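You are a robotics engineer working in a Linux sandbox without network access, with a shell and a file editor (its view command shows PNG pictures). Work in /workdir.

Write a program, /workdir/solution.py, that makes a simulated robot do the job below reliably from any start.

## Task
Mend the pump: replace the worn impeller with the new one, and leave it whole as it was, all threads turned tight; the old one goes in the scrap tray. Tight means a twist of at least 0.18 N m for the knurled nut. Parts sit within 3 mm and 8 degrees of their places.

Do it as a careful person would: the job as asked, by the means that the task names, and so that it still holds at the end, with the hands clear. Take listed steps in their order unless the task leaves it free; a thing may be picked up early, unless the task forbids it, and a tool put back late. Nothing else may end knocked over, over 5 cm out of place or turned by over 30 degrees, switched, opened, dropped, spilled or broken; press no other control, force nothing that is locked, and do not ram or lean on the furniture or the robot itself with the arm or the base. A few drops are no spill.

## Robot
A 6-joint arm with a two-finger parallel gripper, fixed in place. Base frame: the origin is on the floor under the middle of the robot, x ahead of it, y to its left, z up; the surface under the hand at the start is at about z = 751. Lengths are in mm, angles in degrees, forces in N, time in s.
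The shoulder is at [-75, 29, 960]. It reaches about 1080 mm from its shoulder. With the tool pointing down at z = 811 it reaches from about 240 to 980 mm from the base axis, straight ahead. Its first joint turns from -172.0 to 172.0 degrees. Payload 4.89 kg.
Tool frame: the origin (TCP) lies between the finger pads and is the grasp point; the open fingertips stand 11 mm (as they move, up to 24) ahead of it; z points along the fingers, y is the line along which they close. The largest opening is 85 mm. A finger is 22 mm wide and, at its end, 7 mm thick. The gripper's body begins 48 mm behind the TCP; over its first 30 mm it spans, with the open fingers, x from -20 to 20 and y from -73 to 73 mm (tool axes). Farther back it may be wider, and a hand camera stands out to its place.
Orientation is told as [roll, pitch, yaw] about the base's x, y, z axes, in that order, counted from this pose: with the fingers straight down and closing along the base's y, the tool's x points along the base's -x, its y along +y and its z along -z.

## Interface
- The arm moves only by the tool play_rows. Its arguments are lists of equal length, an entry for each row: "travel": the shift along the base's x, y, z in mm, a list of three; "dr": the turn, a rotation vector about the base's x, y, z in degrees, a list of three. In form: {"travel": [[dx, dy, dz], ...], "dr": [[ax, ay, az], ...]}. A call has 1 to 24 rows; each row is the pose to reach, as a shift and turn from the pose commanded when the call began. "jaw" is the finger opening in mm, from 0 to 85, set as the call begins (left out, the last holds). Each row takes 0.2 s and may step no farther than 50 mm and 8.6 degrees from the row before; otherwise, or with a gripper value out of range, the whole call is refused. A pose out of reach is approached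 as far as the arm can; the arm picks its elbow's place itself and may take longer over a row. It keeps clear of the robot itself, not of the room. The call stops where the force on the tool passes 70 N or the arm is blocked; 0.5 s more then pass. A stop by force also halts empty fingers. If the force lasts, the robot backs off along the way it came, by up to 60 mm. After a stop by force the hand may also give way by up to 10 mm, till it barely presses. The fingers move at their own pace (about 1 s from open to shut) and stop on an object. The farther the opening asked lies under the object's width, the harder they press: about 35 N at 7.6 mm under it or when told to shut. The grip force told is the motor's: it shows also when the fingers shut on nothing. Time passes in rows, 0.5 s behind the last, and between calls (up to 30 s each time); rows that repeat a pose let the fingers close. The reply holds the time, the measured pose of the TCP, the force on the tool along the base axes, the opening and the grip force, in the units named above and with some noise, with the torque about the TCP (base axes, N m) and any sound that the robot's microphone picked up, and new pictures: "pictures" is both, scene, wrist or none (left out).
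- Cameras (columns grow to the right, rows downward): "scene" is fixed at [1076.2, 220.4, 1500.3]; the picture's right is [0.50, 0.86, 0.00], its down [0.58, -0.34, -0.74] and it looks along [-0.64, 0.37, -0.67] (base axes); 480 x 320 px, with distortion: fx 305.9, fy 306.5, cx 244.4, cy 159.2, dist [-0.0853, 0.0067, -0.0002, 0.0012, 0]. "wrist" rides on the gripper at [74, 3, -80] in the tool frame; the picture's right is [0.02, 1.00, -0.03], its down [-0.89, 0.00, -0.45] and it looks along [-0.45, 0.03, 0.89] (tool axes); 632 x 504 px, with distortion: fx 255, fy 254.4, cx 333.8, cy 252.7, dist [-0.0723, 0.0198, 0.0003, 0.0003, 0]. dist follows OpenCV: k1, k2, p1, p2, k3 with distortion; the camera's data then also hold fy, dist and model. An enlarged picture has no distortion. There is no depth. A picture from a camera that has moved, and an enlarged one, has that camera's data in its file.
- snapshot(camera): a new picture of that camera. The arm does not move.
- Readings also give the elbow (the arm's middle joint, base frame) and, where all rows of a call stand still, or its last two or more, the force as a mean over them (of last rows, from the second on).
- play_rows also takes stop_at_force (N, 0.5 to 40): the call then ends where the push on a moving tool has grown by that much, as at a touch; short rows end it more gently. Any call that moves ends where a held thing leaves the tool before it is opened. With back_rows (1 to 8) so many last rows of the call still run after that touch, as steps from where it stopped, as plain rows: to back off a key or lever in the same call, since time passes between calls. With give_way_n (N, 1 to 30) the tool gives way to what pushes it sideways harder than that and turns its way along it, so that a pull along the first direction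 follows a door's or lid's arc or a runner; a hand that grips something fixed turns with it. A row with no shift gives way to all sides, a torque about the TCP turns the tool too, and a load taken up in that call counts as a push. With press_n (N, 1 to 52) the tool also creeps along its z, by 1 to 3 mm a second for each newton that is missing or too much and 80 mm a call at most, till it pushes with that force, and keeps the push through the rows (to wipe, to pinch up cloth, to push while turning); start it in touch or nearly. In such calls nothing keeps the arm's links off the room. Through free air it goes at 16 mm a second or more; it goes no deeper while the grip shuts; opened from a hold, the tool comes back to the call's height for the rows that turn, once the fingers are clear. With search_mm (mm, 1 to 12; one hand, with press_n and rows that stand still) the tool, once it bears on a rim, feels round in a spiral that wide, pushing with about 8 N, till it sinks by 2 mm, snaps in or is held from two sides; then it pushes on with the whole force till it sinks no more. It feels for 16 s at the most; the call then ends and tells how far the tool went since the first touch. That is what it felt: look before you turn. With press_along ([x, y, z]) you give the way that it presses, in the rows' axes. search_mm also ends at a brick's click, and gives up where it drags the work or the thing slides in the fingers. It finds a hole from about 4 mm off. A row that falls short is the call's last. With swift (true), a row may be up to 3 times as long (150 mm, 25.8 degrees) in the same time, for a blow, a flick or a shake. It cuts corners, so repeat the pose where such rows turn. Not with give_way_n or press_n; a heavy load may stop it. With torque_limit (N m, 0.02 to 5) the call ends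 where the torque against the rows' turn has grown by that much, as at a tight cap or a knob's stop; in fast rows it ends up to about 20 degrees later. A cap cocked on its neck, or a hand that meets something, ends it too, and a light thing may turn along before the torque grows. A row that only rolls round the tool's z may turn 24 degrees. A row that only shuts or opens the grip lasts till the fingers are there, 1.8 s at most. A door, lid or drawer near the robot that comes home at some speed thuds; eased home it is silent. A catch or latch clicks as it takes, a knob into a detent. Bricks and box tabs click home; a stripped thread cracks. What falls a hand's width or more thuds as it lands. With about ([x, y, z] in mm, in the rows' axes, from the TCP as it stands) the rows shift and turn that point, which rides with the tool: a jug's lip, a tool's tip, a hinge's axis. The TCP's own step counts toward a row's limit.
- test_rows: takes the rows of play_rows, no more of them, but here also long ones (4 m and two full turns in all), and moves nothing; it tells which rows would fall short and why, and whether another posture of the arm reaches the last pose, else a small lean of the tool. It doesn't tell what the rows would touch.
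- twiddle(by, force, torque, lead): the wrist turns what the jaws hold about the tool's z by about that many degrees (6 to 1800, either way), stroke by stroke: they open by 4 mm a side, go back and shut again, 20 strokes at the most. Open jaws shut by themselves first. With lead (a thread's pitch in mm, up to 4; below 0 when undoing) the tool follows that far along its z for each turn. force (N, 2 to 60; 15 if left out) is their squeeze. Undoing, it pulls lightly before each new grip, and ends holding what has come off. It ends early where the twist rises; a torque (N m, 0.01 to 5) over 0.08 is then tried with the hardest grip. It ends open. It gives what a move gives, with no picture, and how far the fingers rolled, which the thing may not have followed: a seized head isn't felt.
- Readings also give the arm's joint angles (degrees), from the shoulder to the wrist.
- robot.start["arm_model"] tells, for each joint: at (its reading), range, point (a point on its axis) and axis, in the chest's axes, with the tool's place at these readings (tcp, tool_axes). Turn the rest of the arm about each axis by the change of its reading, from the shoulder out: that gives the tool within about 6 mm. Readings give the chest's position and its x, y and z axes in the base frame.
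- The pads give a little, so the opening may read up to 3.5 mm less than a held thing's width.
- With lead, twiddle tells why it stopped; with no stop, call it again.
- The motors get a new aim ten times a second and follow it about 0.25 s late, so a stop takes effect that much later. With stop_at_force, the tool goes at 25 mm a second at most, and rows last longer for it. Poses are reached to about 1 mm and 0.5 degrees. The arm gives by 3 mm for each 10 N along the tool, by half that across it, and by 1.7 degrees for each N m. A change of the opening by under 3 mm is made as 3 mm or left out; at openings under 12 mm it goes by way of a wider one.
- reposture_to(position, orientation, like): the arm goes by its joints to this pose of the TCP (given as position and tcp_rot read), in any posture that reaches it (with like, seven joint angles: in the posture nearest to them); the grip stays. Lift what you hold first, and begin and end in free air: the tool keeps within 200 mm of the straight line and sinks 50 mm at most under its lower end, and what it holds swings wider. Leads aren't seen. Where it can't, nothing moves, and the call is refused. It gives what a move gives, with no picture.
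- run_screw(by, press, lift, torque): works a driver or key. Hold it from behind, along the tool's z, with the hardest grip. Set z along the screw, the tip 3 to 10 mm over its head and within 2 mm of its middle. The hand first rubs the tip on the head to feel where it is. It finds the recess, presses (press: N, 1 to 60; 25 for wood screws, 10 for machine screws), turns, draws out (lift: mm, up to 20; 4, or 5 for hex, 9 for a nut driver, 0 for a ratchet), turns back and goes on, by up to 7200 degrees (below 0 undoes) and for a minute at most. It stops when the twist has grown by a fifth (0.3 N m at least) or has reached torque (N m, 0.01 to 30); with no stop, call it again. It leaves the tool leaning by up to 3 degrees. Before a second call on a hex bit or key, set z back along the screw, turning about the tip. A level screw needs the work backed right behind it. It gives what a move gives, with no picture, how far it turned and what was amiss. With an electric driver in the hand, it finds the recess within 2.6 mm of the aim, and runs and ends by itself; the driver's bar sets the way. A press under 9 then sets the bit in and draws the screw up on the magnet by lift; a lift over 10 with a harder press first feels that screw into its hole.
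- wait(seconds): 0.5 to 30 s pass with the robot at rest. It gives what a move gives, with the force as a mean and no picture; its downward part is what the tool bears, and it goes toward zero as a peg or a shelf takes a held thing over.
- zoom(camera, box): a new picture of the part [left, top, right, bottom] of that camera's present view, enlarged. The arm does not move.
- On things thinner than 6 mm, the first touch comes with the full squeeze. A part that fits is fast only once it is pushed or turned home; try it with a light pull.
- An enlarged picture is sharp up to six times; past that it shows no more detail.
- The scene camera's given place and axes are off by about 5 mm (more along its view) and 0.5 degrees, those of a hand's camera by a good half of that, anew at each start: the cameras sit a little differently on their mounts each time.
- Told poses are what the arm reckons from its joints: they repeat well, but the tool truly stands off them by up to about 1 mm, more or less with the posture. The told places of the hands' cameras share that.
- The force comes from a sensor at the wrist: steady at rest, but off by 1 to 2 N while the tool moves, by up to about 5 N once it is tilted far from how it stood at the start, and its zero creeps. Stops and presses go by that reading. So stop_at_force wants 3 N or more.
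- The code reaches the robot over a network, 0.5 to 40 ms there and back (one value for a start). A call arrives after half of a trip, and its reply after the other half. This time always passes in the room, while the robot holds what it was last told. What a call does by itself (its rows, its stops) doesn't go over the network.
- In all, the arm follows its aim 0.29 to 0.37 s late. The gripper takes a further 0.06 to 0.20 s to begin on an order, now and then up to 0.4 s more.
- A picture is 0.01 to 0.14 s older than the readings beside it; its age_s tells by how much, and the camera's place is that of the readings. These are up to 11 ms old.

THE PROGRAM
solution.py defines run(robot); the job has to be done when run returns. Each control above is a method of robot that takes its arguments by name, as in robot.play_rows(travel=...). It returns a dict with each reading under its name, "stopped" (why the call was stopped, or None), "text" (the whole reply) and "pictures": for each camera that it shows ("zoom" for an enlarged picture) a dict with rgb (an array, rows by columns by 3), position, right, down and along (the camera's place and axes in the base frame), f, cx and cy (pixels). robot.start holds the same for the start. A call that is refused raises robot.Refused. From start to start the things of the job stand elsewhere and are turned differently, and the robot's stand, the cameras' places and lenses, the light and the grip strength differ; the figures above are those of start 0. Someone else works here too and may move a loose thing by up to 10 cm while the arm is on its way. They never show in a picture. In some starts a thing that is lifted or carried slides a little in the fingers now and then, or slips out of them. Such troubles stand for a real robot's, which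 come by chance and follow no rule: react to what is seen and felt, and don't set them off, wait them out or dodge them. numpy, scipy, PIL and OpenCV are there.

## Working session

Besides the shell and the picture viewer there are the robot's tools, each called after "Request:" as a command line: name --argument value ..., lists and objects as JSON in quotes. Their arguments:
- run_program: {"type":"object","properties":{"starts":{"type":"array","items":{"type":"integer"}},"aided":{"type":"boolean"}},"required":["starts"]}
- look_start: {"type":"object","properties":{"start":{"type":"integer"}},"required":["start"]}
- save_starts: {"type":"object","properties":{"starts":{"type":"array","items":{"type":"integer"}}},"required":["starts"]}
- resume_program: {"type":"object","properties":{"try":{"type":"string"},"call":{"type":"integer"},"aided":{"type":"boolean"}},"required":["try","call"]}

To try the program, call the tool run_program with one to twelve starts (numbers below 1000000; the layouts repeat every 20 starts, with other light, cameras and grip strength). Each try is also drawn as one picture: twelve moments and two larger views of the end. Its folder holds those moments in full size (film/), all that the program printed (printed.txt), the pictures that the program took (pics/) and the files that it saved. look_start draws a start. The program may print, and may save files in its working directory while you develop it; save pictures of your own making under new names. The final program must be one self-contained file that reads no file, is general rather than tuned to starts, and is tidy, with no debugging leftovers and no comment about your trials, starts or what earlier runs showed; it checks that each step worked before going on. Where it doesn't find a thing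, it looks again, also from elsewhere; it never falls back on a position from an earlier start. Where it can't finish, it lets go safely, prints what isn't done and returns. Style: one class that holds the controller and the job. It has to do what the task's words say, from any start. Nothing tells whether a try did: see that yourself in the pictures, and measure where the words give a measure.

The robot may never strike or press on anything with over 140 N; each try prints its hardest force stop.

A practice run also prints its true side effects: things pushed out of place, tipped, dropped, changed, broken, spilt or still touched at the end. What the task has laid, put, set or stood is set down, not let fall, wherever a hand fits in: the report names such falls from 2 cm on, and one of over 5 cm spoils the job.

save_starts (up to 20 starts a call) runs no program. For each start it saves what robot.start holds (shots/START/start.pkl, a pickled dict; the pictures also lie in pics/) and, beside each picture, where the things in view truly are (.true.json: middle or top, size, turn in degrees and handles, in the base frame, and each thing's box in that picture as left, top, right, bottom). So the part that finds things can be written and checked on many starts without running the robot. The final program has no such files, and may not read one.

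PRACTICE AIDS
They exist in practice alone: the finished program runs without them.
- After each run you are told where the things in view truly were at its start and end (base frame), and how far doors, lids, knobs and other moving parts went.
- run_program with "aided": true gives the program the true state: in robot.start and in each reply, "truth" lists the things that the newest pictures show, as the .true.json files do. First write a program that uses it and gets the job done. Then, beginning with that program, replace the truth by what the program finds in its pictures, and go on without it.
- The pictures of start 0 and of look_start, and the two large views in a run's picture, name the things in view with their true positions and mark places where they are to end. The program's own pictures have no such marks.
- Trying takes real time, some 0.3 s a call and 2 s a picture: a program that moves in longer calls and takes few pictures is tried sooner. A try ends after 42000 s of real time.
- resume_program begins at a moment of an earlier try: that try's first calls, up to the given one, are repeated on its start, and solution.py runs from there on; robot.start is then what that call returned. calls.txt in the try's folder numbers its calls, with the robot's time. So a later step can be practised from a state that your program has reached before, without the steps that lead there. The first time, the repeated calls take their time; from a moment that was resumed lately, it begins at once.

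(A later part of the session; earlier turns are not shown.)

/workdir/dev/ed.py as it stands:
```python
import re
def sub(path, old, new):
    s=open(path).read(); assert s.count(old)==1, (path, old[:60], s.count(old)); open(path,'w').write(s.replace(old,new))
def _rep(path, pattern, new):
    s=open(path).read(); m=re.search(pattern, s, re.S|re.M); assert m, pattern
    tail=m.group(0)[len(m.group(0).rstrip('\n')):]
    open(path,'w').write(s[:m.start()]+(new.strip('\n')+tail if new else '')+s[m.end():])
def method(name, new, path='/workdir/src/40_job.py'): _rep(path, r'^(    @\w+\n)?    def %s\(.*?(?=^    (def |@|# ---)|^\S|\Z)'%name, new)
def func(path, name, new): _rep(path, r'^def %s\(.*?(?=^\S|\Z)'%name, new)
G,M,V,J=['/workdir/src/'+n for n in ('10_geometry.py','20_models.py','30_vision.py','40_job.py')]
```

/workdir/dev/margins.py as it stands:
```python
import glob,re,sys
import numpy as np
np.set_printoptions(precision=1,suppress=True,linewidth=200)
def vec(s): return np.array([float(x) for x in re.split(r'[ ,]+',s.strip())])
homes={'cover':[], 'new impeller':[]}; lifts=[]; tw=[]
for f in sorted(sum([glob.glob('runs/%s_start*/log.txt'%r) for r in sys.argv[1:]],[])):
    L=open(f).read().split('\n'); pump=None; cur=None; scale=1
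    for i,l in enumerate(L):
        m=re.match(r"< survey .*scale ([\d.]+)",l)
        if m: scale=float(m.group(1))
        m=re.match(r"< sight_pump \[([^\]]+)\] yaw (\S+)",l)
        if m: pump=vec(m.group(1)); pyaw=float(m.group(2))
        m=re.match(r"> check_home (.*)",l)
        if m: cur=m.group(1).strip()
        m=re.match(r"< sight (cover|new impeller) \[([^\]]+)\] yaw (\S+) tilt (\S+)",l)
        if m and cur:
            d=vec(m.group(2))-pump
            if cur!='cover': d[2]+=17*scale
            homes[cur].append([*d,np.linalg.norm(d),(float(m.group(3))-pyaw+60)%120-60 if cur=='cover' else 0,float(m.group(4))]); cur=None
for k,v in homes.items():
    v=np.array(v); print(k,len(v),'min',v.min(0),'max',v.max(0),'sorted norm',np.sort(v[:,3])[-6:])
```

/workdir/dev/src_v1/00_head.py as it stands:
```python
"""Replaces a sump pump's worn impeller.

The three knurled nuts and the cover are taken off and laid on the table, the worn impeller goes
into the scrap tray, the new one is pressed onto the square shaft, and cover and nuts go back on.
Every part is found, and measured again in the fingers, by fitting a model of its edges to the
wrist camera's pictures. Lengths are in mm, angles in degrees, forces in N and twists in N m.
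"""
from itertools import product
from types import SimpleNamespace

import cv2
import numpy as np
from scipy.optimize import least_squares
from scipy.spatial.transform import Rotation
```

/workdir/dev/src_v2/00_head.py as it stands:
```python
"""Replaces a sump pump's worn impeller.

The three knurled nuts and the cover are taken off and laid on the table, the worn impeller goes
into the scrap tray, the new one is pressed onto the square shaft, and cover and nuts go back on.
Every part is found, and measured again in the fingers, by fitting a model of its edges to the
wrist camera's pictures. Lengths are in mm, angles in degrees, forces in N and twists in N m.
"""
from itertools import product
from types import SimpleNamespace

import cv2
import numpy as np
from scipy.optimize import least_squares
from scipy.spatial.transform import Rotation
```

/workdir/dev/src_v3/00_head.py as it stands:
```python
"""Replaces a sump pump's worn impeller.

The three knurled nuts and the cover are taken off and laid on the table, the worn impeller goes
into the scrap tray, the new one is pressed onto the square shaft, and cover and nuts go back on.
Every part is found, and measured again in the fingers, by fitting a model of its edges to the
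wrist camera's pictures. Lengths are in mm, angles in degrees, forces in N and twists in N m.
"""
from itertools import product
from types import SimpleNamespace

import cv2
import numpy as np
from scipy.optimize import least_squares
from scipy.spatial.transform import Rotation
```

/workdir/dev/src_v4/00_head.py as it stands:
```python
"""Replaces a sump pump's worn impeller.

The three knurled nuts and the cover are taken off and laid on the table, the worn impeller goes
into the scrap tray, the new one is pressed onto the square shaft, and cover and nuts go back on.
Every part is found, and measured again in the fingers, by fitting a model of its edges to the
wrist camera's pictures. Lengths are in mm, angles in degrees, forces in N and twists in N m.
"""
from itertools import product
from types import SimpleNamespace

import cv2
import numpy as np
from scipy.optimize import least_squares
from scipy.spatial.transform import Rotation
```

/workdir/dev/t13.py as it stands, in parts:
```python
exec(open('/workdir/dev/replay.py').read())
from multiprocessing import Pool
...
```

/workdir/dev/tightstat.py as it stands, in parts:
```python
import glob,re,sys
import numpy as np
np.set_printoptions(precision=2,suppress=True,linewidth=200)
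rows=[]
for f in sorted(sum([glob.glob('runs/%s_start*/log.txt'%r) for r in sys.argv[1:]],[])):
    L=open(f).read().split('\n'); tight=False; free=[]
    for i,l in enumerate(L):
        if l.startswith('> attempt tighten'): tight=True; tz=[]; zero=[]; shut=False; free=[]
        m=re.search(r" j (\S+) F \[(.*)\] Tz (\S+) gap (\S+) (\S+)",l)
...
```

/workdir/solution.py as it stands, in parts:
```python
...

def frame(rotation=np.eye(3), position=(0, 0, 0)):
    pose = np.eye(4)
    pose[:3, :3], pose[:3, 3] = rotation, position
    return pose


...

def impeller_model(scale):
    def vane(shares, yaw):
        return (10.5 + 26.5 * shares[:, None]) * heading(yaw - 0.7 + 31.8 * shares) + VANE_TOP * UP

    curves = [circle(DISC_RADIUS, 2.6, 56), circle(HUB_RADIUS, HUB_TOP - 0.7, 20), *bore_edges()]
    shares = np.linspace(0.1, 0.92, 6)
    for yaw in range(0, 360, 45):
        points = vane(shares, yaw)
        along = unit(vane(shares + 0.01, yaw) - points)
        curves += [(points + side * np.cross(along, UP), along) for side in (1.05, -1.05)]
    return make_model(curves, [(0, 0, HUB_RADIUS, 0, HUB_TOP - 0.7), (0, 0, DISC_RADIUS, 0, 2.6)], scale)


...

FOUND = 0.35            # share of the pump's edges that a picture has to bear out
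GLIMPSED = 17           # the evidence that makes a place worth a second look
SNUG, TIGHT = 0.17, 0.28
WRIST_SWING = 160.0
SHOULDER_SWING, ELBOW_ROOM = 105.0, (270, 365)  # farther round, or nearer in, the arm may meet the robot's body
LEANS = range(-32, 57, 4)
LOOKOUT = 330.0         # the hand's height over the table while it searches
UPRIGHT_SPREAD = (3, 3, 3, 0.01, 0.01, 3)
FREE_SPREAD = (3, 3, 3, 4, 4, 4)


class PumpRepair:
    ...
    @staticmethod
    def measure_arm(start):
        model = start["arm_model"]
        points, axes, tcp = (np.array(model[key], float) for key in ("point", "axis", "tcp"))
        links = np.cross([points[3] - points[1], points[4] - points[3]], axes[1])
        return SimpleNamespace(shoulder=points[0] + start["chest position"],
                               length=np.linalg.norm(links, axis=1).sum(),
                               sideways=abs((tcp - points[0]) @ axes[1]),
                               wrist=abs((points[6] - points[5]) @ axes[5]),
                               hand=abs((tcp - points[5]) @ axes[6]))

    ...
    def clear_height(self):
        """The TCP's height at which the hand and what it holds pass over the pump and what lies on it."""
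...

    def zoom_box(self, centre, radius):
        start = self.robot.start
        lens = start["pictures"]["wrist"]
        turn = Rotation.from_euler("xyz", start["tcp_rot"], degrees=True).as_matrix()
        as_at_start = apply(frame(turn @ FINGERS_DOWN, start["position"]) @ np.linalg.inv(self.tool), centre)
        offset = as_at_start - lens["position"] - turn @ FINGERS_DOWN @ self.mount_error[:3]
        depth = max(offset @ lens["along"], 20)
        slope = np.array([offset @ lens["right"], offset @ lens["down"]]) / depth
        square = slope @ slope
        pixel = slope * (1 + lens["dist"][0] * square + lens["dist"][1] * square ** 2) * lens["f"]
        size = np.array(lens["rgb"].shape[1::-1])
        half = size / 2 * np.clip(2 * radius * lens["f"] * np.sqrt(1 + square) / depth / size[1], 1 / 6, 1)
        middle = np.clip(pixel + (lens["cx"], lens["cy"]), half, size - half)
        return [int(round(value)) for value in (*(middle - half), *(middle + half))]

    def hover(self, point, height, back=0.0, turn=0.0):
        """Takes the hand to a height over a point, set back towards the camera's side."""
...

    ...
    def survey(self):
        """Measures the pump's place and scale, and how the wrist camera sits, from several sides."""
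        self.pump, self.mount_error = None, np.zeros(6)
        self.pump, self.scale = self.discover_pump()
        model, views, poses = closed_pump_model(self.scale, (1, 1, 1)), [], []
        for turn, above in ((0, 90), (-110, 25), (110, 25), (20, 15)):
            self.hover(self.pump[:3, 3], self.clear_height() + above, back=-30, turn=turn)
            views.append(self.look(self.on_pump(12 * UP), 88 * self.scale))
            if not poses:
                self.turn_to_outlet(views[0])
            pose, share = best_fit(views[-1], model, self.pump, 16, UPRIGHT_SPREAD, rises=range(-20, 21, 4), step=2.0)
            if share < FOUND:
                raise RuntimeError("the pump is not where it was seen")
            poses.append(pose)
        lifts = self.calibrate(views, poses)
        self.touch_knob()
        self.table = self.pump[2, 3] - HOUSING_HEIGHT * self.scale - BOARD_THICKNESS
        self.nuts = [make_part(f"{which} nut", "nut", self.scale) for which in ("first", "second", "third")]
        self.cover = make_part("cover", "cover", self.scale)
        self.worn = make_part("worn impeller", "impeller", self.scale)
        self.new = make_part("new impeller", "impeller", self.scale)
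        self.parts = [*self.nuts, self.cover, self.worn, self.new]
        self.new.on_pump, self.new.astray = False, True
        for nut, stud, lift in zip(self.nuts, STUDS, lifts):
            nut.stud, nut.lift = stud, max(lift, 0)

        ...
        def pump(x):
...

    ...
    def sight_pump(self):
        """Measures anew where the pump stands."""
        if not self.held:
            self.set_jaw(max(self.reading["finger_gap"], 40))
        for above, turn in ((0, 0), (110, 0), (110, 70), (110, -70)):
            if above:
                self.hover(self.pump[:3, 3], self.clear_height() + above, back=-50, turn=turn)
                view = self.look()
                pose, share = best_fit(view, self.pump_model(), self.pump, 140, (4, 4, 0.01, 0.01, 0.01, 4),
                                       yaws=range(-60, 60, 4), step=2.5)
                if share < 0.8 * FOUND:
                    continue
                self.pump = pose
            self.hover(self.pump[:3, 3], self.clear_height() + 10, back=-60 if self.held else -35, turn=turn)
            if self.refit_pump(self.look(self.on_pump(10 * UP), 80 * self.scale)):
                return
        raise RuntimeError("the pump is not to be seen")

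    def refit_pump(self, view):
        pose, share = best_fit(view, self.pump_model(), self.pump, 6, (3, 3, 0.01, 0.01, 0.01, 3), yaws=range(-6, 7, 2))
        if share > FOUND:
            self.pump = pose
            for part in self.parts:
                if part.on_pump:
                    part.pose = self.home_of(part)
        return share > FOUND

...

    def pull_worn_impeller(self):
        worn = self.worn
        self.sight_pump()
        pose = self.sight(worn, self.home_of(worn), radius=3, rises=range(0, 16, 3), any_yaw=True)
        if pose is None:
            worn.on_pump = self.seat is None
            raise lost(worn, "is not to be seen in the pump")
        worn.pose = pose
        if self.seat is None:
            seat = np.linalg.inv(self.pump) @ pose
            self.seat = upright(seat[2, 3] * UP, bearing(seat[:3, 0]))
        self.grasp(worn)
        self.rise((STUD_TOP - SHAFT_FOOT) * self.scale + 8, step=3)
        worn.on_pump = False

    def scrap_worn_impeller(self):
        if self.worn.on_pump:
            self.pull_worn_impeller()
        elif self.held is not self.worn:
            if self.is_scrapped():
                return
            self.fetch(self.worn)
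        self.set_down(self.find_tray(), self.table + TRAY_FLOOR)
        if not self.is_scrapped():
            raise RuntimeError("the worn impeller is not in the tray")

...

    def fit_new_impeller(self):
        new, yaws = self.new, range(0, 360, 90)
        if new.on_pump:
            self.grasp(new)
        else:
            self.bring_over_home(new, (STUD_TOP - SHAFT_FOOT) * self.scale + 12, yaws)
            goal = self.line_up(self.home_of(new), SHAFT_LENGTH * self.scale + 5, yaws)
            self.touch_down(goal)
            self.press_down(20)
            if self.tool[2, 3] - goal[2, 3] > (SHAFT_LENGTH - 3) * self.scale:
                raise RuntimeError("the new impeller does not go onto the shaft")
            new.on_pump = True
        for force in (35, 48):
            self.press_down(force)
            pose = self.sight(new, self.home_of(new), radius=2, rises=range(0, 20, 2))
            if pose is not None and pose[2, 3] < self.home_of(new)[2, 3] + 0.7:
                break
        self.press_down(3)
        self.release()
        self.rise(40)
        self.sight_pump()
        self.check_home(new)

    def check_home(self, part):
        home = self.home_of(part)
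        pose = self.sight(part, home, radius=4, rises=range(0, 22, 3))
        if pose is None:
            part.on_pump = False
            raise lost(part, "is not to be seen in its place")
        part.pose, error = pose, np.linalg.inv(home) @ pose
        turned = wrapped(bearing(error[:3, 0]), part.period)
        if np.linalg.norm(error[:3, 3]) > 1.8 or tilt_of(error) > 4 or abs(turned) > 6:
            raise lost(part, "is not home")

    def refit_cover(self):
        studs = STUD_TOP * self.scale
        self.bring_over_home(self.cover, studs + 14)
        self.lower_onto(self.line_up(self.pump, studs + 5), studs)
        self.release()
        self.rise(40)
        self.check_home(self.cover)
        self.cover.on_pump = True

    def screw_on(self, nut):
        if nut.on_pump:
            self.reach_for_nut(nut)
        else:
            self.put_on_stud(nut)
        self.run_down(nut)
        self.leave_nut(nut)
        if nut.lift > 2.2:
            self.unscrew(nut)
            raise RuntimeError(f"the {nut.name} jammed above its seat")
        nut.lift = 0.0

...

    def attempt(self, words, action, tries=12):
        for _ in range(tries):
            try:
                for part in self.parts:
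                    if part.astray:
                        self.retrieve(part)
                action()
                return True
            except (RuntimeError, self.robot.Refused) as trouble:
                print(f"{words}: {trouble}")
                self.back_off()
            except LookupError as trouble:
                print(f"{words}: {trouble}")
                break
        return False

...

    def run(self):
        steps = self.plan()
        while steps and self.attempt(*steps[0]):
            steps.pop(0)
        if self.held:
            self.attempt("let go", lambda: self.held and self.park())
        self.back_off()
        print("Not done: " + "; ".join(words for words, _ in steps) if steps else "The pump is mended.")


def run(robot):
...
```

```bash
cd /workdir && cat > /tmp/e.py <<'EOF'
import sys; sys.path.insert(0,'/workdir/dev')
from ed import *
sub(G,'''def frame(rotation=np.eye(3), position=(0, 0, 0)):
    pose = np.eye(4)
    pose[:3, :3], pose[:3, 3] = rotation, position''','''def frame(attitude=np.eye(3), position=(0, 0, 0)):
    pose = np.eye(4)
    pose[:3, :3], pose[:3, 3] = attitude, position''')
sub(J,'''        for turn, above in ((0, 90), (-110, 25), (110, 25), (20, 15)):
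            self.hover(self.pump[:3, 3], self.clear_height() + above, back=-30, turn=turn)''','''        for turn, higher in ((0, 90), (-110, 25), (110, 25), (20, 15)):
            self.hover(self.pump[:3, 3], self.clear_height() + higher, back=-30, turn=turn)''')
sub(J,'''        """Measures anew where the pump stands."""''','''        """Measures anew where the pump stands, looking from higher up and from other sides if need be."""''')
sub(J,'''        for above, turn in ((0, 0), (110, 0), (110, 70), (110, -70)):
            if above:
                self.hover(self.pump[:3, 3], self.clear_height() + above, back=-50, turn=turn)''','''        for higher, turn in ((0, 0), (110, 0), (110, 70), (110, -70)):
            if higher:
                self.hover(self.pump[:3, 3], self.clear_height() + higher, back=-50, turn=turn)''')
def doc(path, head, text, indent=8): sub(path, head+'\n', head+'\n'+' '*indent+'"""'+text+'"""\n')
doc(M,'def impeller_model(scale):','An impeller as seen from above: its disc, hub, square bore and eight swept vanes.',4)
doc(J,'    def measure_arm(start):',"The arm's shoulder and the lengths of its links.")
doc(J,'    def zoom_box(self, centre, radius):',"The part of the wrist camera's present view that holds a ball round centre.")
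doc(J,'    def refit_pump(self, view):',"Tells whether a close view shows the pump; if so, updates its pose and those of the parts on it.")
doc(J,'    def pull_worn_impeller(self):',"Notes how the worn impeller sits on the square shaft, and pulls it off.")
doc(J,'    def scrap_worn_impeller(self):',"Sees to it that the worn impeller stands in the tray, wherever it is now.")
doc(J,'    def fit_new_impeller(self):',"Sets the new impeller on the shaft, turned as the worn one was, and presses it home.")
doc(J,'    def check_home(self, part):',"Looks whether a part sits in its place on the pump.")
doc(J,'    def refit_cover(self):',"Lowers the cover over the studs, turned as it was.")
doc(J,'    def screw_on(self, nut):',"Puts a nut on its stud and turns it snug; one that jams early is taken off again.")
doc(J,'    def attempt(self, words, action, tries=12):',"Gathers any stray parts and does a step, again if it goes wrong. Tells whether it was done.")
doc(J,'    def run(self):',"Does the steps as far as it can, lets go, and prints what is left.")
sub(J,'''            except (RuntimeError, self.robot.Refused) as trouble:
                print(f"{words}: {trouble}")''','''            except (RuntimeError, ValueError, cv2.error, self.robot.Refused) as trouble:
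                print(f"{words}: {trouble}")''')
sub(J,'''FOUND = 0.35            # share of the pump's edges that a picture has to bear out
GLIMPSED = 17           # the evidence that makes a place worth a second look
SNUG, TIGHT = 0.17, 0.28
WRIST_SWING = 160.0
SHOULDER_SWING, ELBOW_ROOM = 105.0, (270, 365)  # farther round, or nearer in, the arm may meet the robot's body
LEANS = range(-32, 57, 4)
LOOKOUT = 330.0         # the hand's height over the table while it searches
UPRIGHT_SPREAD = (3, 3, 3, 0.01, 0.01, 3)
FREE_SPREAD = (3, 3, 3, 4, 4, 4)
''','''FOUND = 0.35                # the share of the pump's edges that a picture has to bear out
GLIMPSED = 17               # the evidence that makes a place worth a second look
SNUG, TIGHT = 0.17, 0.28    # the nuts' twists in the first and in the last round
WRIST_SWING = 160.0         # how far the last joint is turned to either side
SHOULDER_SWING = 105.0      # farther round, the arm may meet the robot's body
ELBOW_ROOM = (270, 365)     # so it may with the wrist nearer in than this: straight ahead, and to the left
LEANS = range(-32, 57, 4)   # the leans at which the hand and its camera clear the table
LOOKOUT = 330.0             # the hand's height over the table while it searches
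UPRIGHT_SPREAD = (3, 3, 3, 0.01, 0.01, 3)
FREE_SPREAD = (3, 3, 3, 4, 4, 4)
''')
sub('/workdir/src/00_head.py','''"""Replaces a sump pump's worn impeller.''','''"""Replaces a pump's worn impeller.''')
EOF
python3 /tmp/e.py && dev/build.sh final && awk 'length>120 {print FILENAME": "FNR": "length}' solution.py; python3 dev/unused.py; grep -n "rotation=" solution.py; grep -n -B3 -A3 "^# -----" solution.py | head -60; dev/build.sh dev
```

```text
1721 solution.py
unused def __init__
no doc __init__ 10
13-from scipy.optimize import least_squares
14-from scipy.spatial.transform import Rotation
15-
16:# ---------------------------------------------------------------- poses (4 x 4, mm and degrees)
17-
18-UP = np.array([0.0, 0.0, 1.0])
19-FINGERS_DOWN = np.diag([-1.0, 1.0, -1.0])
--
109-    return centre + points[np.hypot(points[:, 0], points[:, 1]) <= radius]
110-
111-
112:# ---------------------------------------------------------------- shapes
113-# The pump and its parts share one scale, which is measured; these are their sizes at scale 1.
114-# A part's origin is the middle of its underside, the pump's the middle of its housing's rim.
115-
--
329-    return backed(frame(attitude, apply(pose, tips)), fingertip(0))
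330-
331-
332:# ---------------------------------------------------------------- pictures
333-
334-
335-def make_view(picture, tool=None, gap=None):
--
676-    return np.where(seen, np.clip(unlike, 0, 1), 0.5).astype(np.float32)
677-
678-
679:# ---------------------------------------------------------------- the job
680-
681-FOUND = 0.35                # the share of the pump's edges that a picture has to bear out
682-GLIMPSED = 17               # the evidence that makes a place worth a second look
1787 solution.py
```

Request:
run_program --starts '[123,124,125,126,127,128,129,130,131,132,133,134]' --aided false

```text
start 123: the program ran to its end; ended at 1088 s after 678 calls; force stops 0; side effects: none; picture: runs/023_start123/film.png
truly, at the start (base frame, mm): new impeller middle [687.0, 646.0, 781.0], turned 90.0 degrees; intake cover middle [501.0, 637.0, 905.0], turned 16.0 degrees; knurled nut middle [485.0, 691.0, 905.0], turned 119.0 degrees; knurled nut middle [457.0, 577.0, 905.0], turned 127.0 degrees; knurled nut middle [570.0, 610.0, 905.0], turned 151.0 degrees; scrap top [346.0, 625.0, 769.0], turned 3.0 degrees
truly, at the end (base frame, mm): intake cover middle [501.0, 637.0, 905.0], turned 16.0 degrees; knurled nut middle [486.0, 692.0, 904.0], turned 35.0 degrees; knurled nut middle [457.0, 578.0, 904.0], turned 80.0 degrees; knurled nut middle [570.0, 610.0, 904.0], turned 75.0 degrees; worn impeller middle [346.0, 626.0, 785.0], turned 15.0 degrees; scrap top [346.0, 626.0, 769.0], turned 3.0 degrees; spare sump pump middle [523.0, 641.0, 838.0], turned 16.0 degrees; scrap tray middle [346.0, 626.0, 776.0], turned 3.0 degrees; sump pump leaflet middle [487.0, 857.0, 889.0], turned 3.0 degrees; pump work board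 middle [521.0, 636.0, 761.0], turned 6.0 degrees
fit the new impeller: the new impeller is no longer where it was seen
fit the new impeller: the arm does not get there
The pump is mended.

start 124: the program ran to its end; ended at 988 s after 650 calls; force stops 0; side effects: none; picture: runs/023_start124/film.png
truly, at the start (base frame, mm): new impeller middle [612.0, -611.0, 781.0], turned 178.0 degrees; intake cover middle [643.0, -367.0, 897.0], turned -84.0 degrees; knurled nut middle [696.0, -361.0, 896.0], turned -84.0 degrees; knurled nut middle [595.0, -317.0, 897.0], turned -129.0 degrees; knurled nut middle [607.0, -427.0, 896.0], turned -84.0 degrees
truly, at the end (base frame, mm): intake cover middle [644.0, -365.0, 897.0], turned -81.0 degrees; knurled nut middle [697.0, -357.0, 896.0], turned 100.0 degrees; knurled nut middle [594.0, -317.0, 896.0], turned 104.0 degrees; knurled nut middle [611.0, -426.0, 896.0], turned 95.0 degrees; worn impeller middle [636.0, -205.0, 785.0], turned -120.0 degrees; scrap top [635.0, -205.0, 770.0], turned -123.0 degrees; spare sump pump middle [645.0, -386.0, 835.0], turned -81.0 degrees; scrap tray middle [635.0, -205.0, 777.0], turned -123.0 degrees; pump work board middle [651.0, -362.0, 761.0], turned -84.0 degrees; sump pump leaflet middle [904.0, -372.0, 889.0], turned -72.0 degrees
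The pump is mended.

start 125: the program ran to its end; ended at 1007 s after 601 calls; force stops 0; side effects: none; picture: runs/023_start125/film.png
truly, at the start (base frame, mm): new impeller middle [703.0, 520.0, 769.0], turned -146.0 degrees; intake cover middle [456.0, 602.0, 885.0], turned -5.0 degrees; knurled nut middle [461.0, 655.0, 883.0], turned -5.0 degrees; knurled nut middle [398.0, 565.0, 884.0], turned -163.0 degrees; knurled nut middle [507.0, 555.0, 884.0], turned -50.0 degrees; scrap top [292.0, 586.0, 758.0], turned 171.0 degrees
truly, at the end (base frame, mm): intake cover middle [458.0, 602.0, 885.0], turned -6.0 degrees; knurled nut middle [463.0, 655.0, 883.0], turned -148.0 degrees; knurled nut middle [399.0, 565.0, 883.0], turned 68.0 degrees; knurled nut middle [508.0, 555.0, 883.0], turned -161.0 degrees; worn impeller middle [295.0, 587.0, 773.0], turned 0.0 degrees; scrap top [293.0, 586.0, 758.0], turned 171.0 degrees; spare sump pump middle [478.0, 598.0, 823.0], turned -6.0 degrees; scrap tray middle [293.0, 586.0, 765.0], turned 171.0 degrees; pump work board middle [476.0, 586.0, 750.0], turned -3.0 degrees; sump pump leaflet middle [538.0, 835.0, 878.0], turned -7.0 degrees
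The pump is mended.

start 126: the program ran to its end; ended at 930 s after 613 calls; force stops 0; side effects: none; picture: runs/023_start126/film.png
truly, at the start (base frame, mm): new impeller middle [657.0, -292.0, 777.0], turned -40.0 degrees; intake cover middle [620.0, -60.0, 897.0], turned -94.0 degrees; knurled nut middle [676.0, -64.0, 896.0], turned -94.0 degrees; knurled nut middle [581.0, 0.0, 897.0], turned -97.0 degrees; knurled nut middle [572.0, -114.0, 896.0], turned -94.0 degrees; scrap top [588.0, 94.0, 765.0], turned -161.0 degrees; spare sump pump middle [616.0, -81.0, 832.0], turned -94.0 degrees; scrap tray middle [588.0, 94.0, 771.0], turned -161.0 degrees; pump work board middle [616.0, -78.0, 756.0], turned -84.0 degrees; sump pump leaflet middle [869.0, -121.0, 884.0], turned -83.0 degrees
truly, at the end (base frame, mm): intake cover middle [623.0, -60.0, 897.0], turned -94.0 degrees; knurled nut middle [677.0, -64.0, 896.0], turned 147.0 degrees; knurled nut middle [583.0, 0.0, 896.0], turned -165.0 degrees; knurled nut middle [574.0, -114.0, 896.0], turned 140.0 degrees; worn impeller middle [588.0, 93.0, 780.0], turned -60.0 degrees; scrap top [589.0, 94.0, 765.0], turned -161.0 degrees; spare sump pump middle [618.0, -81.0, 832.0], turned -94.0 degrees; scrap tray middle [589.0, 94.0, 771.0], turned -161.0 degrees; pump work board middle [616.0, -78.0, 756.0], turned -84.0 degrees; sump pump leaflet middle [869.0, -121.0, 884.0], turned -83.0 degrees
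The pump is mended.

start 127: the program ran to its end; ended at 962 s after 597 calls; force stops 0; side effects: none; picture: runs/023_start127/film.png
truly, at the start (base frame, mm): new impeller middle [643.0, 658.0, 778.0], turned -105.0 degrees; intake cover middle [405.0, 660.0, 902.0], turned 10.0 degrees; knurled nut middle [395.0, 716.0, 902.0], turned 140.0 degrees; knurled nut middle [355.0, 605.0, 901.0], turned 10.0 degrees; knurled nut middle [471.0, 626.0, 901.0], turned -75.0 degrees; scrap top [228.0, 635.0, 766.0], turned 93.0 degrees
truly, at the end (base frame, mm): intake cover middle [405.0, 661.0, 902.0], turned 9.0 degrees; knurled nut middle [396.0, 717.0, 901.0], turned 139.0 degrees; knurled nut middle [354.0, 607.0, 901.0], turned -43.0 degrees; knurled nut middle [471.0, 626.0, 901.0], turned -92.0 degrees; worn impeller middle [231.0, 636.0, 782.0], turned 15.0 degrees; scrap top [229.0, 635.0, 766.0], turned 93.0 degrees; spare sump pump middle [428.0, 662.0, 835.0], turned 9.0 degrees; scrap tray middle [229.0, 635.0, 773.0], turned 93.0 degrees; sump pump leaflet middle [397.0, 877.0, 886.0], turned 0.0 degrees; pump work board middle [411.0, 663.0, 757.0], turned 4.0 degrees
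The pump is mended.

start 128: the program ran to its end; ended at 1038 s after 669 calls; force stops 0; side effects: none; picture: runs/023_start128/film.png
truly, at the start (base frame, mm): new impeller middle [798.0, 504.0, 776.0], turned 174.0 degrees; intake cover middle [584.0, 588.0, 895.0], turned -11.0 degrees; knurled nut middle [595.0, 642.0, 895.0], turned 124.0 degrees; knurled nut middle [520.0, 557.0, 896.0], turned 3.0 degrees; knurled nut middle [632.0, 535.0, 894.0], turned -11.0 degrees; scrap top [429.0, 575.0, 764.0], turned -94.0 degrees; spare sump pump middle [605.0, 582.0, 831.0], turned -11.0 degrees
truly, at the end (base frame, mm): intake cover middle [586.0, 591.0, 895.0], turned -11.0 degrees; knurled nut middle [596.0, 644.0, 894.0], turned -48.0 degrees; knurled nut middle [521.0, 559.0, 894.0], turned -136.0 degrees; knurled nut middle [632.0, 536.0, 894.0], turned 128.0 degrees; worn impeller middle [431.0, 577.0, 779.0], turned 0.0 degrees; scrap top [430.0, 576.0, 764.0], turned -95.0 degrees; spare sump pump middle [606.0, 584.0, 831.0], turned -11.0 degrees; scrap tray middle [430.0, 576.0, 770.0], turned -95.0 degrees; pump work board middle [588.0, 591.0, 755.0], turned -2.0 degrees; sump pump leaflet middle [632.0, 833.0, 883.0], turned -3.0 degrees
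fit the new impeller: the new impeller is no longer where it was seen
The pump is mended.

start 129: the program ran to its end; ended at 926 s after 613 calls; force stops 0; side effects: none; picture: runs/023_start129/film.png
truly, at the start (base frame, mm): new impeller middle [52.0, -861.0, 771.0], turned -4.0 degrees; intake cover middle [217.0, -728.0, 889.0], turned -128.0 degrees; knurled nut middle [259.0, -761.0, 889.0], turned 170.0 degrees; knurled nut middle [217.0, -657.0, 887.0], turned -128.0 degrees; knurled nut middle [148.0, -746.0, 887.0], turned -128.0 degrees; scrap top [325.0, -567.0, 759.0], turned -33.0 degrees
truly, at the end (base frame, mm): intake cover middle [215.0, -729.0, 888.0], turned -129.0 degrees; knurled nut middle [257.0, -763.0, 887.0], turned -82.0 degrees; knurled nut middle [217.0, -658.0, 887.0], turned -79.0 degrees; knurled nut middle [147.0, -746.0, 887.0], turned -83.0 degrees; worn impeller middle [323.0, -567.0, 775.0], turned -120.0 degrees; scrap top [325.0, -568.0, 759.0], turned -33.0 degrees; spare sump pump middle [200.0, -744.0, 825.0], turned -129.0 degrees; scrap tray middle [325.0, -568.0, 766.0], turned -33.0 degrees; sump pump leaflet middle [427.0, -851.0, 879.0], turned -120.0 degrees; pump work board middle [228.0, -721.0, 751.0], turned -129.0 degrees
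The pump is mended.

start 130: the program ran to its end; ended at 969 s after 599 calls; force stops 0; side effects: none; picture: runs/023_start130/film.png
truly, at the start (base frame, mm): new impeller middle [608.0, 580.0, 777.0], turned -80.0 degrees; intake cover middle [377.0, 647.0, 900.0], turned -2.0 degrees; knurled nut middle [379.0, 703.0, 898.0], turned -2.0 degrees; knurled nut middle [317.0, 605.0, 898.0], turned -2.0 degrees; knurled nut middle [433.0, 600.0, 899.0], turned 69.0 degrees; scrap top [221.0, 600.0, 765.0], turned -77.0 degrees; scrap tray middle [221.0, 600.0, 772.0], turned -77.0 degrees
truly, at the end (base frame, mm): intake cover middle [376.0, 649.0, 900.0], turned -3.0 degrees; knurled nut middle [380.0, 704.0, 898.0], turned 31.0 degrees; knurled nut middle [316.0, 606.0, 898.0], turned 31.0 degrees; knurled nut middle [432.0, 600.0, 898.0], turned 155.0 degrees; worn impeller middle [219.0, 601.0, 781.0], turned 16.0 degrees; scrap top [220.0, 601.0, 765.0], turned -77.0 degrees; spare sump pump middle [398.0, 644.0, 834.0], turned -3.0 degrees; scrap tray middle [220.0, 601.0, 772.0], turned -77.0 degrees; pump work board middle [389.0, 621.0, 757.0], turned 1.0 degrees; sump pump leaflet middle [410.0, 849.0, 885.0], turned 2.0 degrees
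The pump is mended.

start 131: the program ran to its end; ended at 975 s after 625 calls; force stops 0; side effects: none; picture: runs/023_start131/film.png
truly, at the start (base frame, mm): new impeller middle [578.0, 620.0, 764.0], turned -1.0 degrees; intake cover middle [358.0, 594.0, 872.0], turned 25.0 degrees; knurled nut middle [337.0, 639.0, 872.0], turned -108.0 degrees; knurled nut middle [328.0, 537.0, 871.0], turned 25.0 degrees; knurled nut middle [421.0, 580.0, 871.0], turned 3.0 degrees; scrap top [208.0, 514.0, 754.0], turned -167.0 degrees; scrap tray middle [208.0, 514.0, 762.0], turned -167.0 degrees; spare sump pump middle [376.0, 600.0, 814.0], turned 25.0 degrees; sump pump leaflet middle [276.0, 823.0, 874.0], turned 14.0 degrees
truly, at the end (base frame, mm): intake cover middle [360.0, 594.0, 872.0], turned 26.0 degrees; knurled nut middle [339.0, 639.0, 871.0], turned -6.0 degrees; knurled nut middle [330.0, 537.0, 871.0], turned 78.0 degrees; knurled nut middle [423.0, 581.0, 871.0], turned 115.0 degrees; worn impeller middle [210.0, 512.0, 768.0], turned 16.0 degrees; scrap top [209.0, 514.0, 754.0], turned -167.0 degrees; spare sump pump middle [378.0, 601.0, 814.0], turned 25.0 degrees; scrap tray middle [209.0, 514.0, 762.0], turned -167.0 degrees; pump work board middle [377.0, 600.0, 745.0], turned 6.0 degrees; sump pump leaflet middle [276.0, 823.0, 874.0], turned 14.0 degrees
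The pump is mended.

start 132: the program ran to its end; ended at 1060 s after 646 calls; force stops 0; side effects: none; picture: runs/023_start132/film.png
truly, at the start (base frame, mm): new impeller middle [730.0, 565.0, 779.0], turned -3.0 degrees; intake cover middle [486.0, 630.0, 891.0], turned 17.0 degrees; knurled nut middle [471.0, 680.0, 890.0], turned 17.0 degrees; knurled nut middle [446.0, 576.0, 890.0], turned 17.0 degrees; knurled nut middle [548.0, 607.0, 891.0], turned -10.0 degrees; scrap top [344.0, 591.0, 769.0], turned -63.0 degrees
truly, at the end (base frame, mm): intake cover middle [485.0, 632.0, 891.0], turned 16.0 degrees; knurled nut middle [471.0, 681.0, 890.0], turned -60.0 degrees; knurled nut middle [445.0, 578.0, 890.0], turned -67.0 degrees; knurled nut middle [547.0, 606.0, 890.0], turned -26.0 degrees; worn impeller middle [342.0, 593.0, 783.0], turned 30.0 degrees; scrap top [344.0, 591.0, 769.0], turned -63.0 degrees; spare sump pump middle [505.0, 635.0, 831.0], turned 16.0 degrees; scrap tray middle [344.0, 591.0, 776.0], turned -63.0 degrees; pump work board middle [508.0, 624.0, 761.0], turned 5.0 degrees; sump pump leaflet middle [486.0, 872.0, 889.0], turned 6.0 degrees
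The pump is mended.

start 133: the program ran to its end; ended at 991 s after 613 calls; force stops 0; side effects: none; picture: runs/023_start133/film.png
truly, at the start (base frame, mm): new impeller middle [708.0, 723.0, 775.0], turned -123.0 degrees; intake cover middle [468.0, 671.0, 896.0], turned 20.0 degrees; knurled nut middle [449.0, 723.0, 894.0], turned 20.0 degrees; knurled nut middle [429.0, 610.0, 894.0], turned 20.0 degrees; knurled nut middle [536.0, 649.0, 894.0], turned 20.0 degrees; scrap top [326.0, 649.0, 764.0], turned -74.0 degrees
truly, at the end (base frame, mm): intake cover middle [470.0, 672.0, 896.0], turned 19.0 degrees; knurled nut middle [451.0, 724.0, 894.0], turned 24.0 degrees; knurled nut middle [429.0, 612.0, 894.0], turned 27.0 degrees; knurled nut middle [537.0, 649.0, 894.0], turned 22.0 degrees; worn impeller middle [326.0, 651.0, 779.0], turned 15.0 degrees; scrap top [326.0, 649.0, 764.0], turned -74.0 degrees; spare sump pump middle [490.0, 677.0, 831.0], turned 19.0 degrees; scrap tray middle [326.0, 649.0, 771.0], turned -74.0 degrees; sump pump leaflet middle [438.0, 904.0, 883.0], turned -1.0 degrees; pump work board middle [485.0, 658.0, 755.0], turned 3.0 degrees
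The pump is mended.

start 134: the program ran to its end; ended at 968 s after 621 calls; force stops 0; side effects: none; picture: runs/023_start134/film.png
truly, at the start (base frame, mm): new impeller middle [658.0, 572.0, 781.0], turned -81.0 degrees; intake cover middle [472.0, 563.0, 890.0], turned 1.0 degrees; knurled nut middle [471.0, 613.0, 888.0], turned 1.0 degrees; knurled nut middle [421.0, 522.0, 889.0], turned 114.0 degrees; knurled nut middle [525.0, 525.0, 890.0], turned -146.0 degrees; scrap top [312.0, 557.0, 770.0], turned 10.0 degrees; spare sump pump middle [491.0, 561.0, 831.0], turned 1.0 degrees; scrap tray middle [312.0, 557.0, 777.0], turned 10.0 degrees; pump work board middle [488.0, 571.0, 762.0], turned 3.0 degrees
truly, at the end (base frame, mm): intake cover middle [472.0, 564.0, 890.0], turned 0.0 degrees; knurled nut middle [472.0, 613.0, 888.0], turned 136.0 degrees; knurled nut middle [421.0, 524.0, 888.0], turned -124.0 degrees; knurled nut middle [524.0, 524.0, 888.0], turned -3.0 degrees; worn impeller middle [310.0, 558.0, 785.0], turned 15.0 degrees; scrap top [312.0, 557.0, 770.0], turned 10.0 degrees; spare sump pump middle [492.0, 561.0, 831.0], turned 0.0 degrees; scrap tray middle [312.0, 557.0, 777.0], turned 10.0 degrees; sump pump leaflet middle [488.0, 788.0, 891.0], turned 3.0 degrees; pump work board middle [488.0, 572.0, 762.0], turned 2.0 degrees
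The pump is mended.
```

```bash
cd /workdir && python3 dev/tightstat.py 023 | cut -c1-150; python3 dev/nutstat.py 023; python3 dev/margins.py 023; n=$(grep -n "is no longer where" runs/023_start123/log.txt | head -1 | cut -d: -f1); sed -n "$n,+110p" runs/023_start123/log.txt | grep -v "fit pic\|zoom pic\|afar" | cut -c1-260
```

```text
0.283 023_start129 free -0.003 sd 0.004 zero nan [ 0.15  0.14  0.06  0.08  0.03 -0.02  0.16  0.25  0.31]
0.284 023_start124 free 0.021 sd 0.012 zero nan [ 0.11  0.06  0.05 -0.03 -0.04 -0.1   0.13  0.3   0.31]
0.285 023_start128 free 0.025 sd 0.005 zero nan [ 0.05  0.02 -0.02 -0.08  0.17  0.22  0.27  0.29  0.33]
0.285 023_start131 free 0.005 sd 0.005 zero nan [0.19 0.25 0.28 0.3 ]
0.287 023_start126 free 0.028 sd 0.004 zero nan [0.25 0.32 0.31]
0.289 023_start124 free 0.021 sd 0.009 zero nan [-0.09  0.06  0.19  0.24  0.26  0.3   0.32]
0.289 023_start128 free 0.011 sd 0.008 zero nan [ 0.22  0.19  0.15  0.11  0.1   0.06  0.04 -0.05 -0.07  0.22  0.38]
0.290 023_start128 free 0.020 sd 0.000 zero nan [ 0.03  0.02 -0.05 -0.06  0.18  0.2   0.26  0.29  0.33]
0.290 023_start132 free 0.005 sd 0.012 zero nan [0.2  0.24 0.27 0.32]
0.294 023_start126 free 0.011 sd 0.012 zero nan [0.26 0.27 0.26 0.35]
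0.295 023_start124 free 0.030 sd 0.022 zero nan [0.16 0.21 0.26 0.31 0.34]
0.295 023_start125 free 0.000 sd 0.005 zero nan [0.24 0.26 0.26 0.33]
0.322 023_start127 free 0.022 sd 0.008 zero nan [ 0.28  0.29  0.26  0.26  0.19  0.16  0.12  0.14  0.09  0.03 -0.05  0.18  0.31  0.38]
0.326 023_start126 free 0.014 sd 0.007 zero nan [ 0.24  0.26  0.3   0.26  0.23  0.19  0.18  0.14  0.18  0.1   0.07  0.06 -0.01 -0.09 -0.03  0.2   0.31
0.359 023_start127 free 0.016 sd 0.007 zero nan [ 0.29  0.31  0.27  0.25  0.2   0.17  0.13  0.09  0.03  0.01 -0.08  0.25  0.35  0.4 ]
[-0.03 -0.01  0.01  0.03  0.03] [nan nan nan nan nan]
runs/023_start124/log.txt twist_up False True False
36 scale lift0 turns left stops steps last
[[ 0.99  5.2   5.19 -0.77  1.    2.    0.17]
 [ 0.99  5.45  5.2  -0.4   1.    2.    0.18]
 [ 1.08  5.99  5.9   0.17  1.    3.    0.21]
 [ 1.13  7.27  7.13  0.67  1.    7.    0.24]
 [ 1.13  7.53  7.15  0.74  2.   30.    0.3 ]]
36
[[ 2.    0.28  0.3 ]
 [ 2.    0.29  0.3 ]
 [ 4.    0.31  0.33]
 [14.    0.34  0.38]
 [18.    0.38  0.4 ]]
cover 12 min [-0.6 -0.4 -0.1  0.2 -0.4  0. ] max [0.5 0.7 0.3 0.8 0.2 0.3] sorted norm [0.6 0.7 0.7 0.7 0.7 0.8]
new impeller 12 min [ 0.1 -0.8 -0.3  0.6  0.   0. ] max [0.6 0.6 0.9 1.2 0.  0.2] sorted norm [0.8 0.8 0.8 0.9 1.1 1.2]
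! grasp the new impeller is no longer where it was seen
! pick_up the new impeller is no longer where it was seen
! fetch the new impeller is no longer where it was seen
> back_off
  c286 t 470.4 14 [-12.6 -12.9 134.1] [0. 0. 0.]  -> [674.7, 630.3, 971.2] [-0.2, -4.0, 90.2] j -54.1 F [0.5, 0.0, 0.0] Tz -0.05 gap 40.3 0.0 
> retrieve new impeller
> search new impeller
  c287 t 472.1 1 [0. 0. 0.] [0. 0. 0.] {'jaw': 85.0} -> [674.7, 630.6, 971.5] [-0.2, -4.0, 90.2] j -54.0 F [0.1, -0.2, -0.5] Tz -0.04 gap 85.3 0.0 
  c288 t 474.2 7 [-43.  -45.9 114. ] [ -3.6   2.  -52.9]  -> [631.8, 584.7, 1085.2] [0.2, 0.3, 37.3] j -1.2 F [0.4, 0.4, -0.1] Tz -0.02 gap 85.3 0.1 
> likely_places new impeller 
  c289 t 475.1 1 [0. 0. 0.] [0. 0. 0.]  -> [631.8, 585.0, 1085.2] [0.2, 0.4, 37.4] j -1.3 F [0.3, 0.3, -0.5] Tz -0.02 gap 85.3 0.0 
< likely_places [687.37 646.78 780.74] [array([623.91, 644.94, 780.39])]
> identify new impeller  22
  c291 t 480.6 7 [-168.7  126.1    0.3] [ 0.1 -0.4 15. ]  -> [463.0, 711.3, 1085.0] [0.1, -0.3, 52.2] j -1.2 F [0.4, -0.1, -0.1] Tz 0.0 gap 85.3 0.1 
  c292 t 481.5 1 [0. 0. 0.] [0. 0. 0.]  -> [463.4, 711.1, 1085.0] [0.3, -0.3, 52.2] j -1.3 F [0.6, -0.5, 0.1] Tz 0.0 gap 85.3 0.0 
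  c294 t 483.3 5 [  54.9 -154.3    0.5] [ -0.4  -0.  -12.4]  -> [517.7, 556.5, 1085.4] [-0.4, 0.0, 39.8] j 0.2 F [0.3, -0.3, -0.7] Tz -0.03 gap 85.3 0.0 
  c295 t 484.2 1 [0. 0. 0.] [0. 0. 0.]  -> [518.1, 556.2, 1085.9] [-0.3, 0.0, 40.0] j 0.0 F [0.3, 0.2, -0.8] Tz -0.02 gap 85.3 0.0 
  c297 t 486.5 7 [209.7 -82.9  -0.4] [  0.3   0.2 -13.2]  -> [727.7, 473.3, 1085.1] [0.0, 0.1, 27.0] j -1.0 F [0.2, -0.5, 0.5] Tz -0.03 gap 85.3 0.0 
  c298 t 487.4 1 [0. 0. 0.] [0. 0. 0.]  -> [727.8, 473.7, 1085.2] [-0.1, 0.1, 27.0] j -1.0 F [0.4, 0.1, -0.1] Tz -0.04 gap 85.3 0.0 
  c300 t 489.4 6 [-123.5  137.     0.3] [ 0.1 -0.  12.8]  -> [603.7, 610.7, 1085.8] [-0.1, 0.1, 39.6] j -0.7 F [0.0, 0.1, -0.4] Tz -0.02 gap 85.3 0.1 
  c301 t 490.3 1 [0. 0. 0.] [0. 0. 0.]  -> [603.8, 610.6, 1086.1] [0.0, 0.0, 39.5] j -0.7 F [0.3, 0.2, -0.5] Tz -0.02 gap 85.3 0.1 
> sight new impeller 
< sight new impeller [623.9  644.65 764.34] yaw 91.2 tilt 0.2 
< identify new impeller [623.9  644.65 764.34] yaw 91.2 tilt 0.2 
> pick_up new impeller
> grasp new impeller
> choose_grip new impeller
< choose_grip (225, 40, 0, 0)
  c304 t 493.9 1 [0. 0. 0.] [0. 0. 0.] {'jaw': 39.37151740105591} -> [603.8, 610.6, 1086.0] [0.0, 0.0, 39.5] j -0.7 F [0.4, -0.3, -0.5] Tz -0.02 gap 40.0 0.1 
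  c305 t 495.4 12 [  42.9   12.1 -115.1] [  1.6  43.6 -79.6]  -> [615.5, 612.9, 1051.1] [6.7, 10.5, 17.1] j 18.5 F [0.1, 0.7, 0.3] Tz 0.01 gap 40.0 0.1 out of reach, approached as far as the arm can: row 4 (row 4: joint 3 at its end (1 is at the shoulder); sho
! grasp the arm does not get there
! pick_up the arm does not get there
! retrieve the arm does not get there
> back_off
  c306 t 496.8 3 [-14.1 -15.6   0. ] [0. 0. 0.]  -> [601.6, 597.8, 1051.2] [6.7, 10.6, 17.2] j 18.1 F [-0.3, 0.7, -0.5] Tz -0.04 gap 40.0 0.1 
> retrieve new impeller
> search new impeller
  c307 t 498.3 1 [0. 0. 0.] [0. 0. 0.] {'jaw': 85.0} -> [601.5, 597.8, 1051.3] [6.7, 10.6, 16.8] j 18.4 F [0.1, 0.8, -0.1] Tz -0.01 gap 84.7 0.1 
  c308 t 499.8 4 [-79.9  45.8  34.2] [ -0.3 -12.6  28.3]  -> [521.3, 642.9, 1085.6] [-0.1, 0.2, 44.9] j -0.3 F [0.7, -0.6, 0.1] Tz -0.01 gap 84.7 0.0 
> likely_places new impeller 
  c309 t 500.7 1 [0. 0. 0.] [0. 0. 0.]  -> [521.5, 642.9, 1085.7] [0.0, 0.2, 44.8] j -0.2 F [0.5, 0.0, -0.5] Tz 0.0 gap 84.7 0.2 
< likely_places [503.82 626.09 916.21] [array([503.36, 623.49, 919.92]), array([491.36, 623.62, 917.13])]
> identify new impeller  22
  c311 t 504.6 4 [-86.7  83.1  -0.2] [ 0.2 -0.1  8.8]  -> [434.4, 725.8, 1085.1] [-0.1, -0.3, 53.6] j -0.3 F [0.3, -0.4, -0.5] Tz -0.02 gap 84.7 0.1 
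  c312 t 505.6 1 [0. 0. 0.] [0. 0. 0.]  -> [434.7, 726.1, 1084.9] [0.1, -0.4, 53.6] j -0.4 F [0.4, -0.1, -0.3] Tz -0.03 gap 84.7 0.0 
  c314 t 507.3 5 [  20.3 -150.1    0.6] [-0.4  0.2 -9.1]  -> [455.4, 576.2, 1085.6] [0.1, 0.3, 44.4] j 0.1 F [0.2, -0.3, -0.8] Tz -0.02 gap 84.7 0.2 
  c315 t 508.2 1 [0. 0. 0.] [0. 0. 0.]  -> [455.3, 576.4, 1085.9] [0.0, 0.4, 44.4] j 0.1 F [0.2, 0.5, -0.8] Tz -0.02 gap 84.7 0.0 
  c317 t 510.2 6 [179.1  -8.9  -0.4] [ 0.3 -0.3 -9.3]  -> [634.6, 566.9, 1085.4] [0.0, -0.1, 35.1] j -0.1 F [0.5, -0.4, -0.5] Tz -0.02 gap 84.7 0.0 
  c318 t 511.1 1 [0. 0. 0.] [0. 0. 0.]  -> [634.5, 567.0, 1085.6] [0.0, -0.2, 35.1] j -0.1 F [0.3, -0.7, -0.7] Tz -0.03 gap 84.7 0.1 
  c320 t 512.7 4 [-91.9  95.   -0.1] [-0.1  0.2  9.4]  -> [542.2, 661.8, 1085.1] [-0.2, -0.2, 44.5] j 0.0 F [0.5, -0.2, -0.5] Tz 0.0 gap 84.7 0.0 
  c321 t 513.6 1 [0. 0. 0.] [0. 0. 0.]  -> [542.2, 661.8, 1085.1] [-0.1, -0.2, 44.5] j 0.0 F [0.4, 0.0, -0.4] Tz 0.0 gap 84.7 0.1 
< identify new impeller None 
> identify new impeller  22
  c323 t 516.9 4 [-118.9   70.     0.4] [-0.1  0.2 10. ]  -> [423.3, 732.0, 1085.8] [-0.2, 0.1, 54.5] j -0.3 F [0.5, -0.4, -0.6] Tz -0.02 gap 84.7 0.1 
  c324 t 517.8 1 [0. 0. 0.] [0. 0. 0.]  -> [423.3, 732.0, 1085.8] [-0.1, 0.0, 54.5] j -0.3 F [0.3, -0.2, -1.0] Tz -0.01 gap 84.7 0.0 
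  c326 t 519.6 5 [  19.3 -157.4   -0.3] [ 0.1  0.1 -9.4]  -> [442.4, 574.7, 1085.4] [0.3, 0.0, 45.1] j -0.1 F [0.3, -0.3, 0.0] Tz -0.02 gap 84.7 0.0 
  c327 t 520.5 1 [0. 0. 0.] [0. 0. 0.]  -> [442.3, 574.7, 1085.4] [0.2, 0.1, 45.1] j -0.1 F [0.3, 0.2, -0.4] Tz -0.02 gap 84.7 0.1 
  c329 t 522.5 6 [181.8  -6.7   0.1] [-0.1 -0.2 -9.5]  -> [624.0, 567.2, 1085.4] [0.0, 0.4, 35.6] j -0.1 F [-0.2, 0.1, -0.5] Tz -0.04 gap 84.7 0.2 
  c330 t 523.4 1 [0. 0. 0.] [0. 0. 0.]  -> [624.0, 567.6, 1085.6] [0.0, 0.3, 35.6] j -0.1 F [-0.2, -0.1, -0.5] Tz -0.05 gap 84.7 0.0 
  c332 t 525.0 4 [-93.9  95.   -0.1] [ 0.2 -0.2  9.5]  -> [530.5, 662.9, 1085.1] [-0.2, -0.1, 44.9] j 0.3 F [0.4, -0.2, 0.0] Tz -0.03 gap 84.7 0.0 
  c333 t 525.9 1 [0. 0. 0.] [0. 0. 0.]  -> [530.5, 662.9, 1085.1] [-0.1, -0.1, 44.9] j 0.3 F [0.3, -0.5, 0.0] Tz -0.03 gap 84.7 0.0 
< identify new impeller None 
  c335 t 529.1 3 [ 70.9 -49.5   0.4] [ 0.   0.1 -5.1]  -> [601.4, 613.6, 1085.9] [0.0, -0.2, 40.2] j -1.0 F [0.5, -0.1, -0.5] Tz -0.01 gap 84.7 0.1 
> likely_places new impeller 
  c336 t 530.0 1 [0. 0. 0.] [0. 0. 0.]  -> [601.3, 613.6, 1085.9] [-0.1, -0.2, 40.2] j -1.0 F [0.3, 0.1, -0.3] Tz -0.01 gap 84.7 0.1 
< likely_places [623.9  644.65 780.74] [array([623.69, 644.59, 780.58])]
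> identify new impeller  22
  c338 t 535.0 5 [-138.4   97.1   -0.4] [-0.1  0.2 12.2]  -> [462.9, 710.7, 1085.7] [0.2, 0.2, 52.1] j -1.2 F [0.8, -0.3, -0.6] Tz -0.01 gap 84.7 0.1 
  c339 t 535.9 1 [0. 0. 0.] [0. 0. 0.]  -> [463.1, 710.5, 1085.8] [0.4, 0.2, 52.1] j -1.2 F [0.5, -0.2, -0.6] Tz -0.01 gap 84.7 0.1 
numpy/_core/fromnumeric.py:3860: RuntimeWarning: Mean of empty slice.
  return _methods._mean(a, axis=axis, dtype=dtype,
numpy/_core/_methods.py:144: RuntimeWarning: invalid value encountered in scalar divide
  ret = ret.dtype.type(ret / rcount)
```

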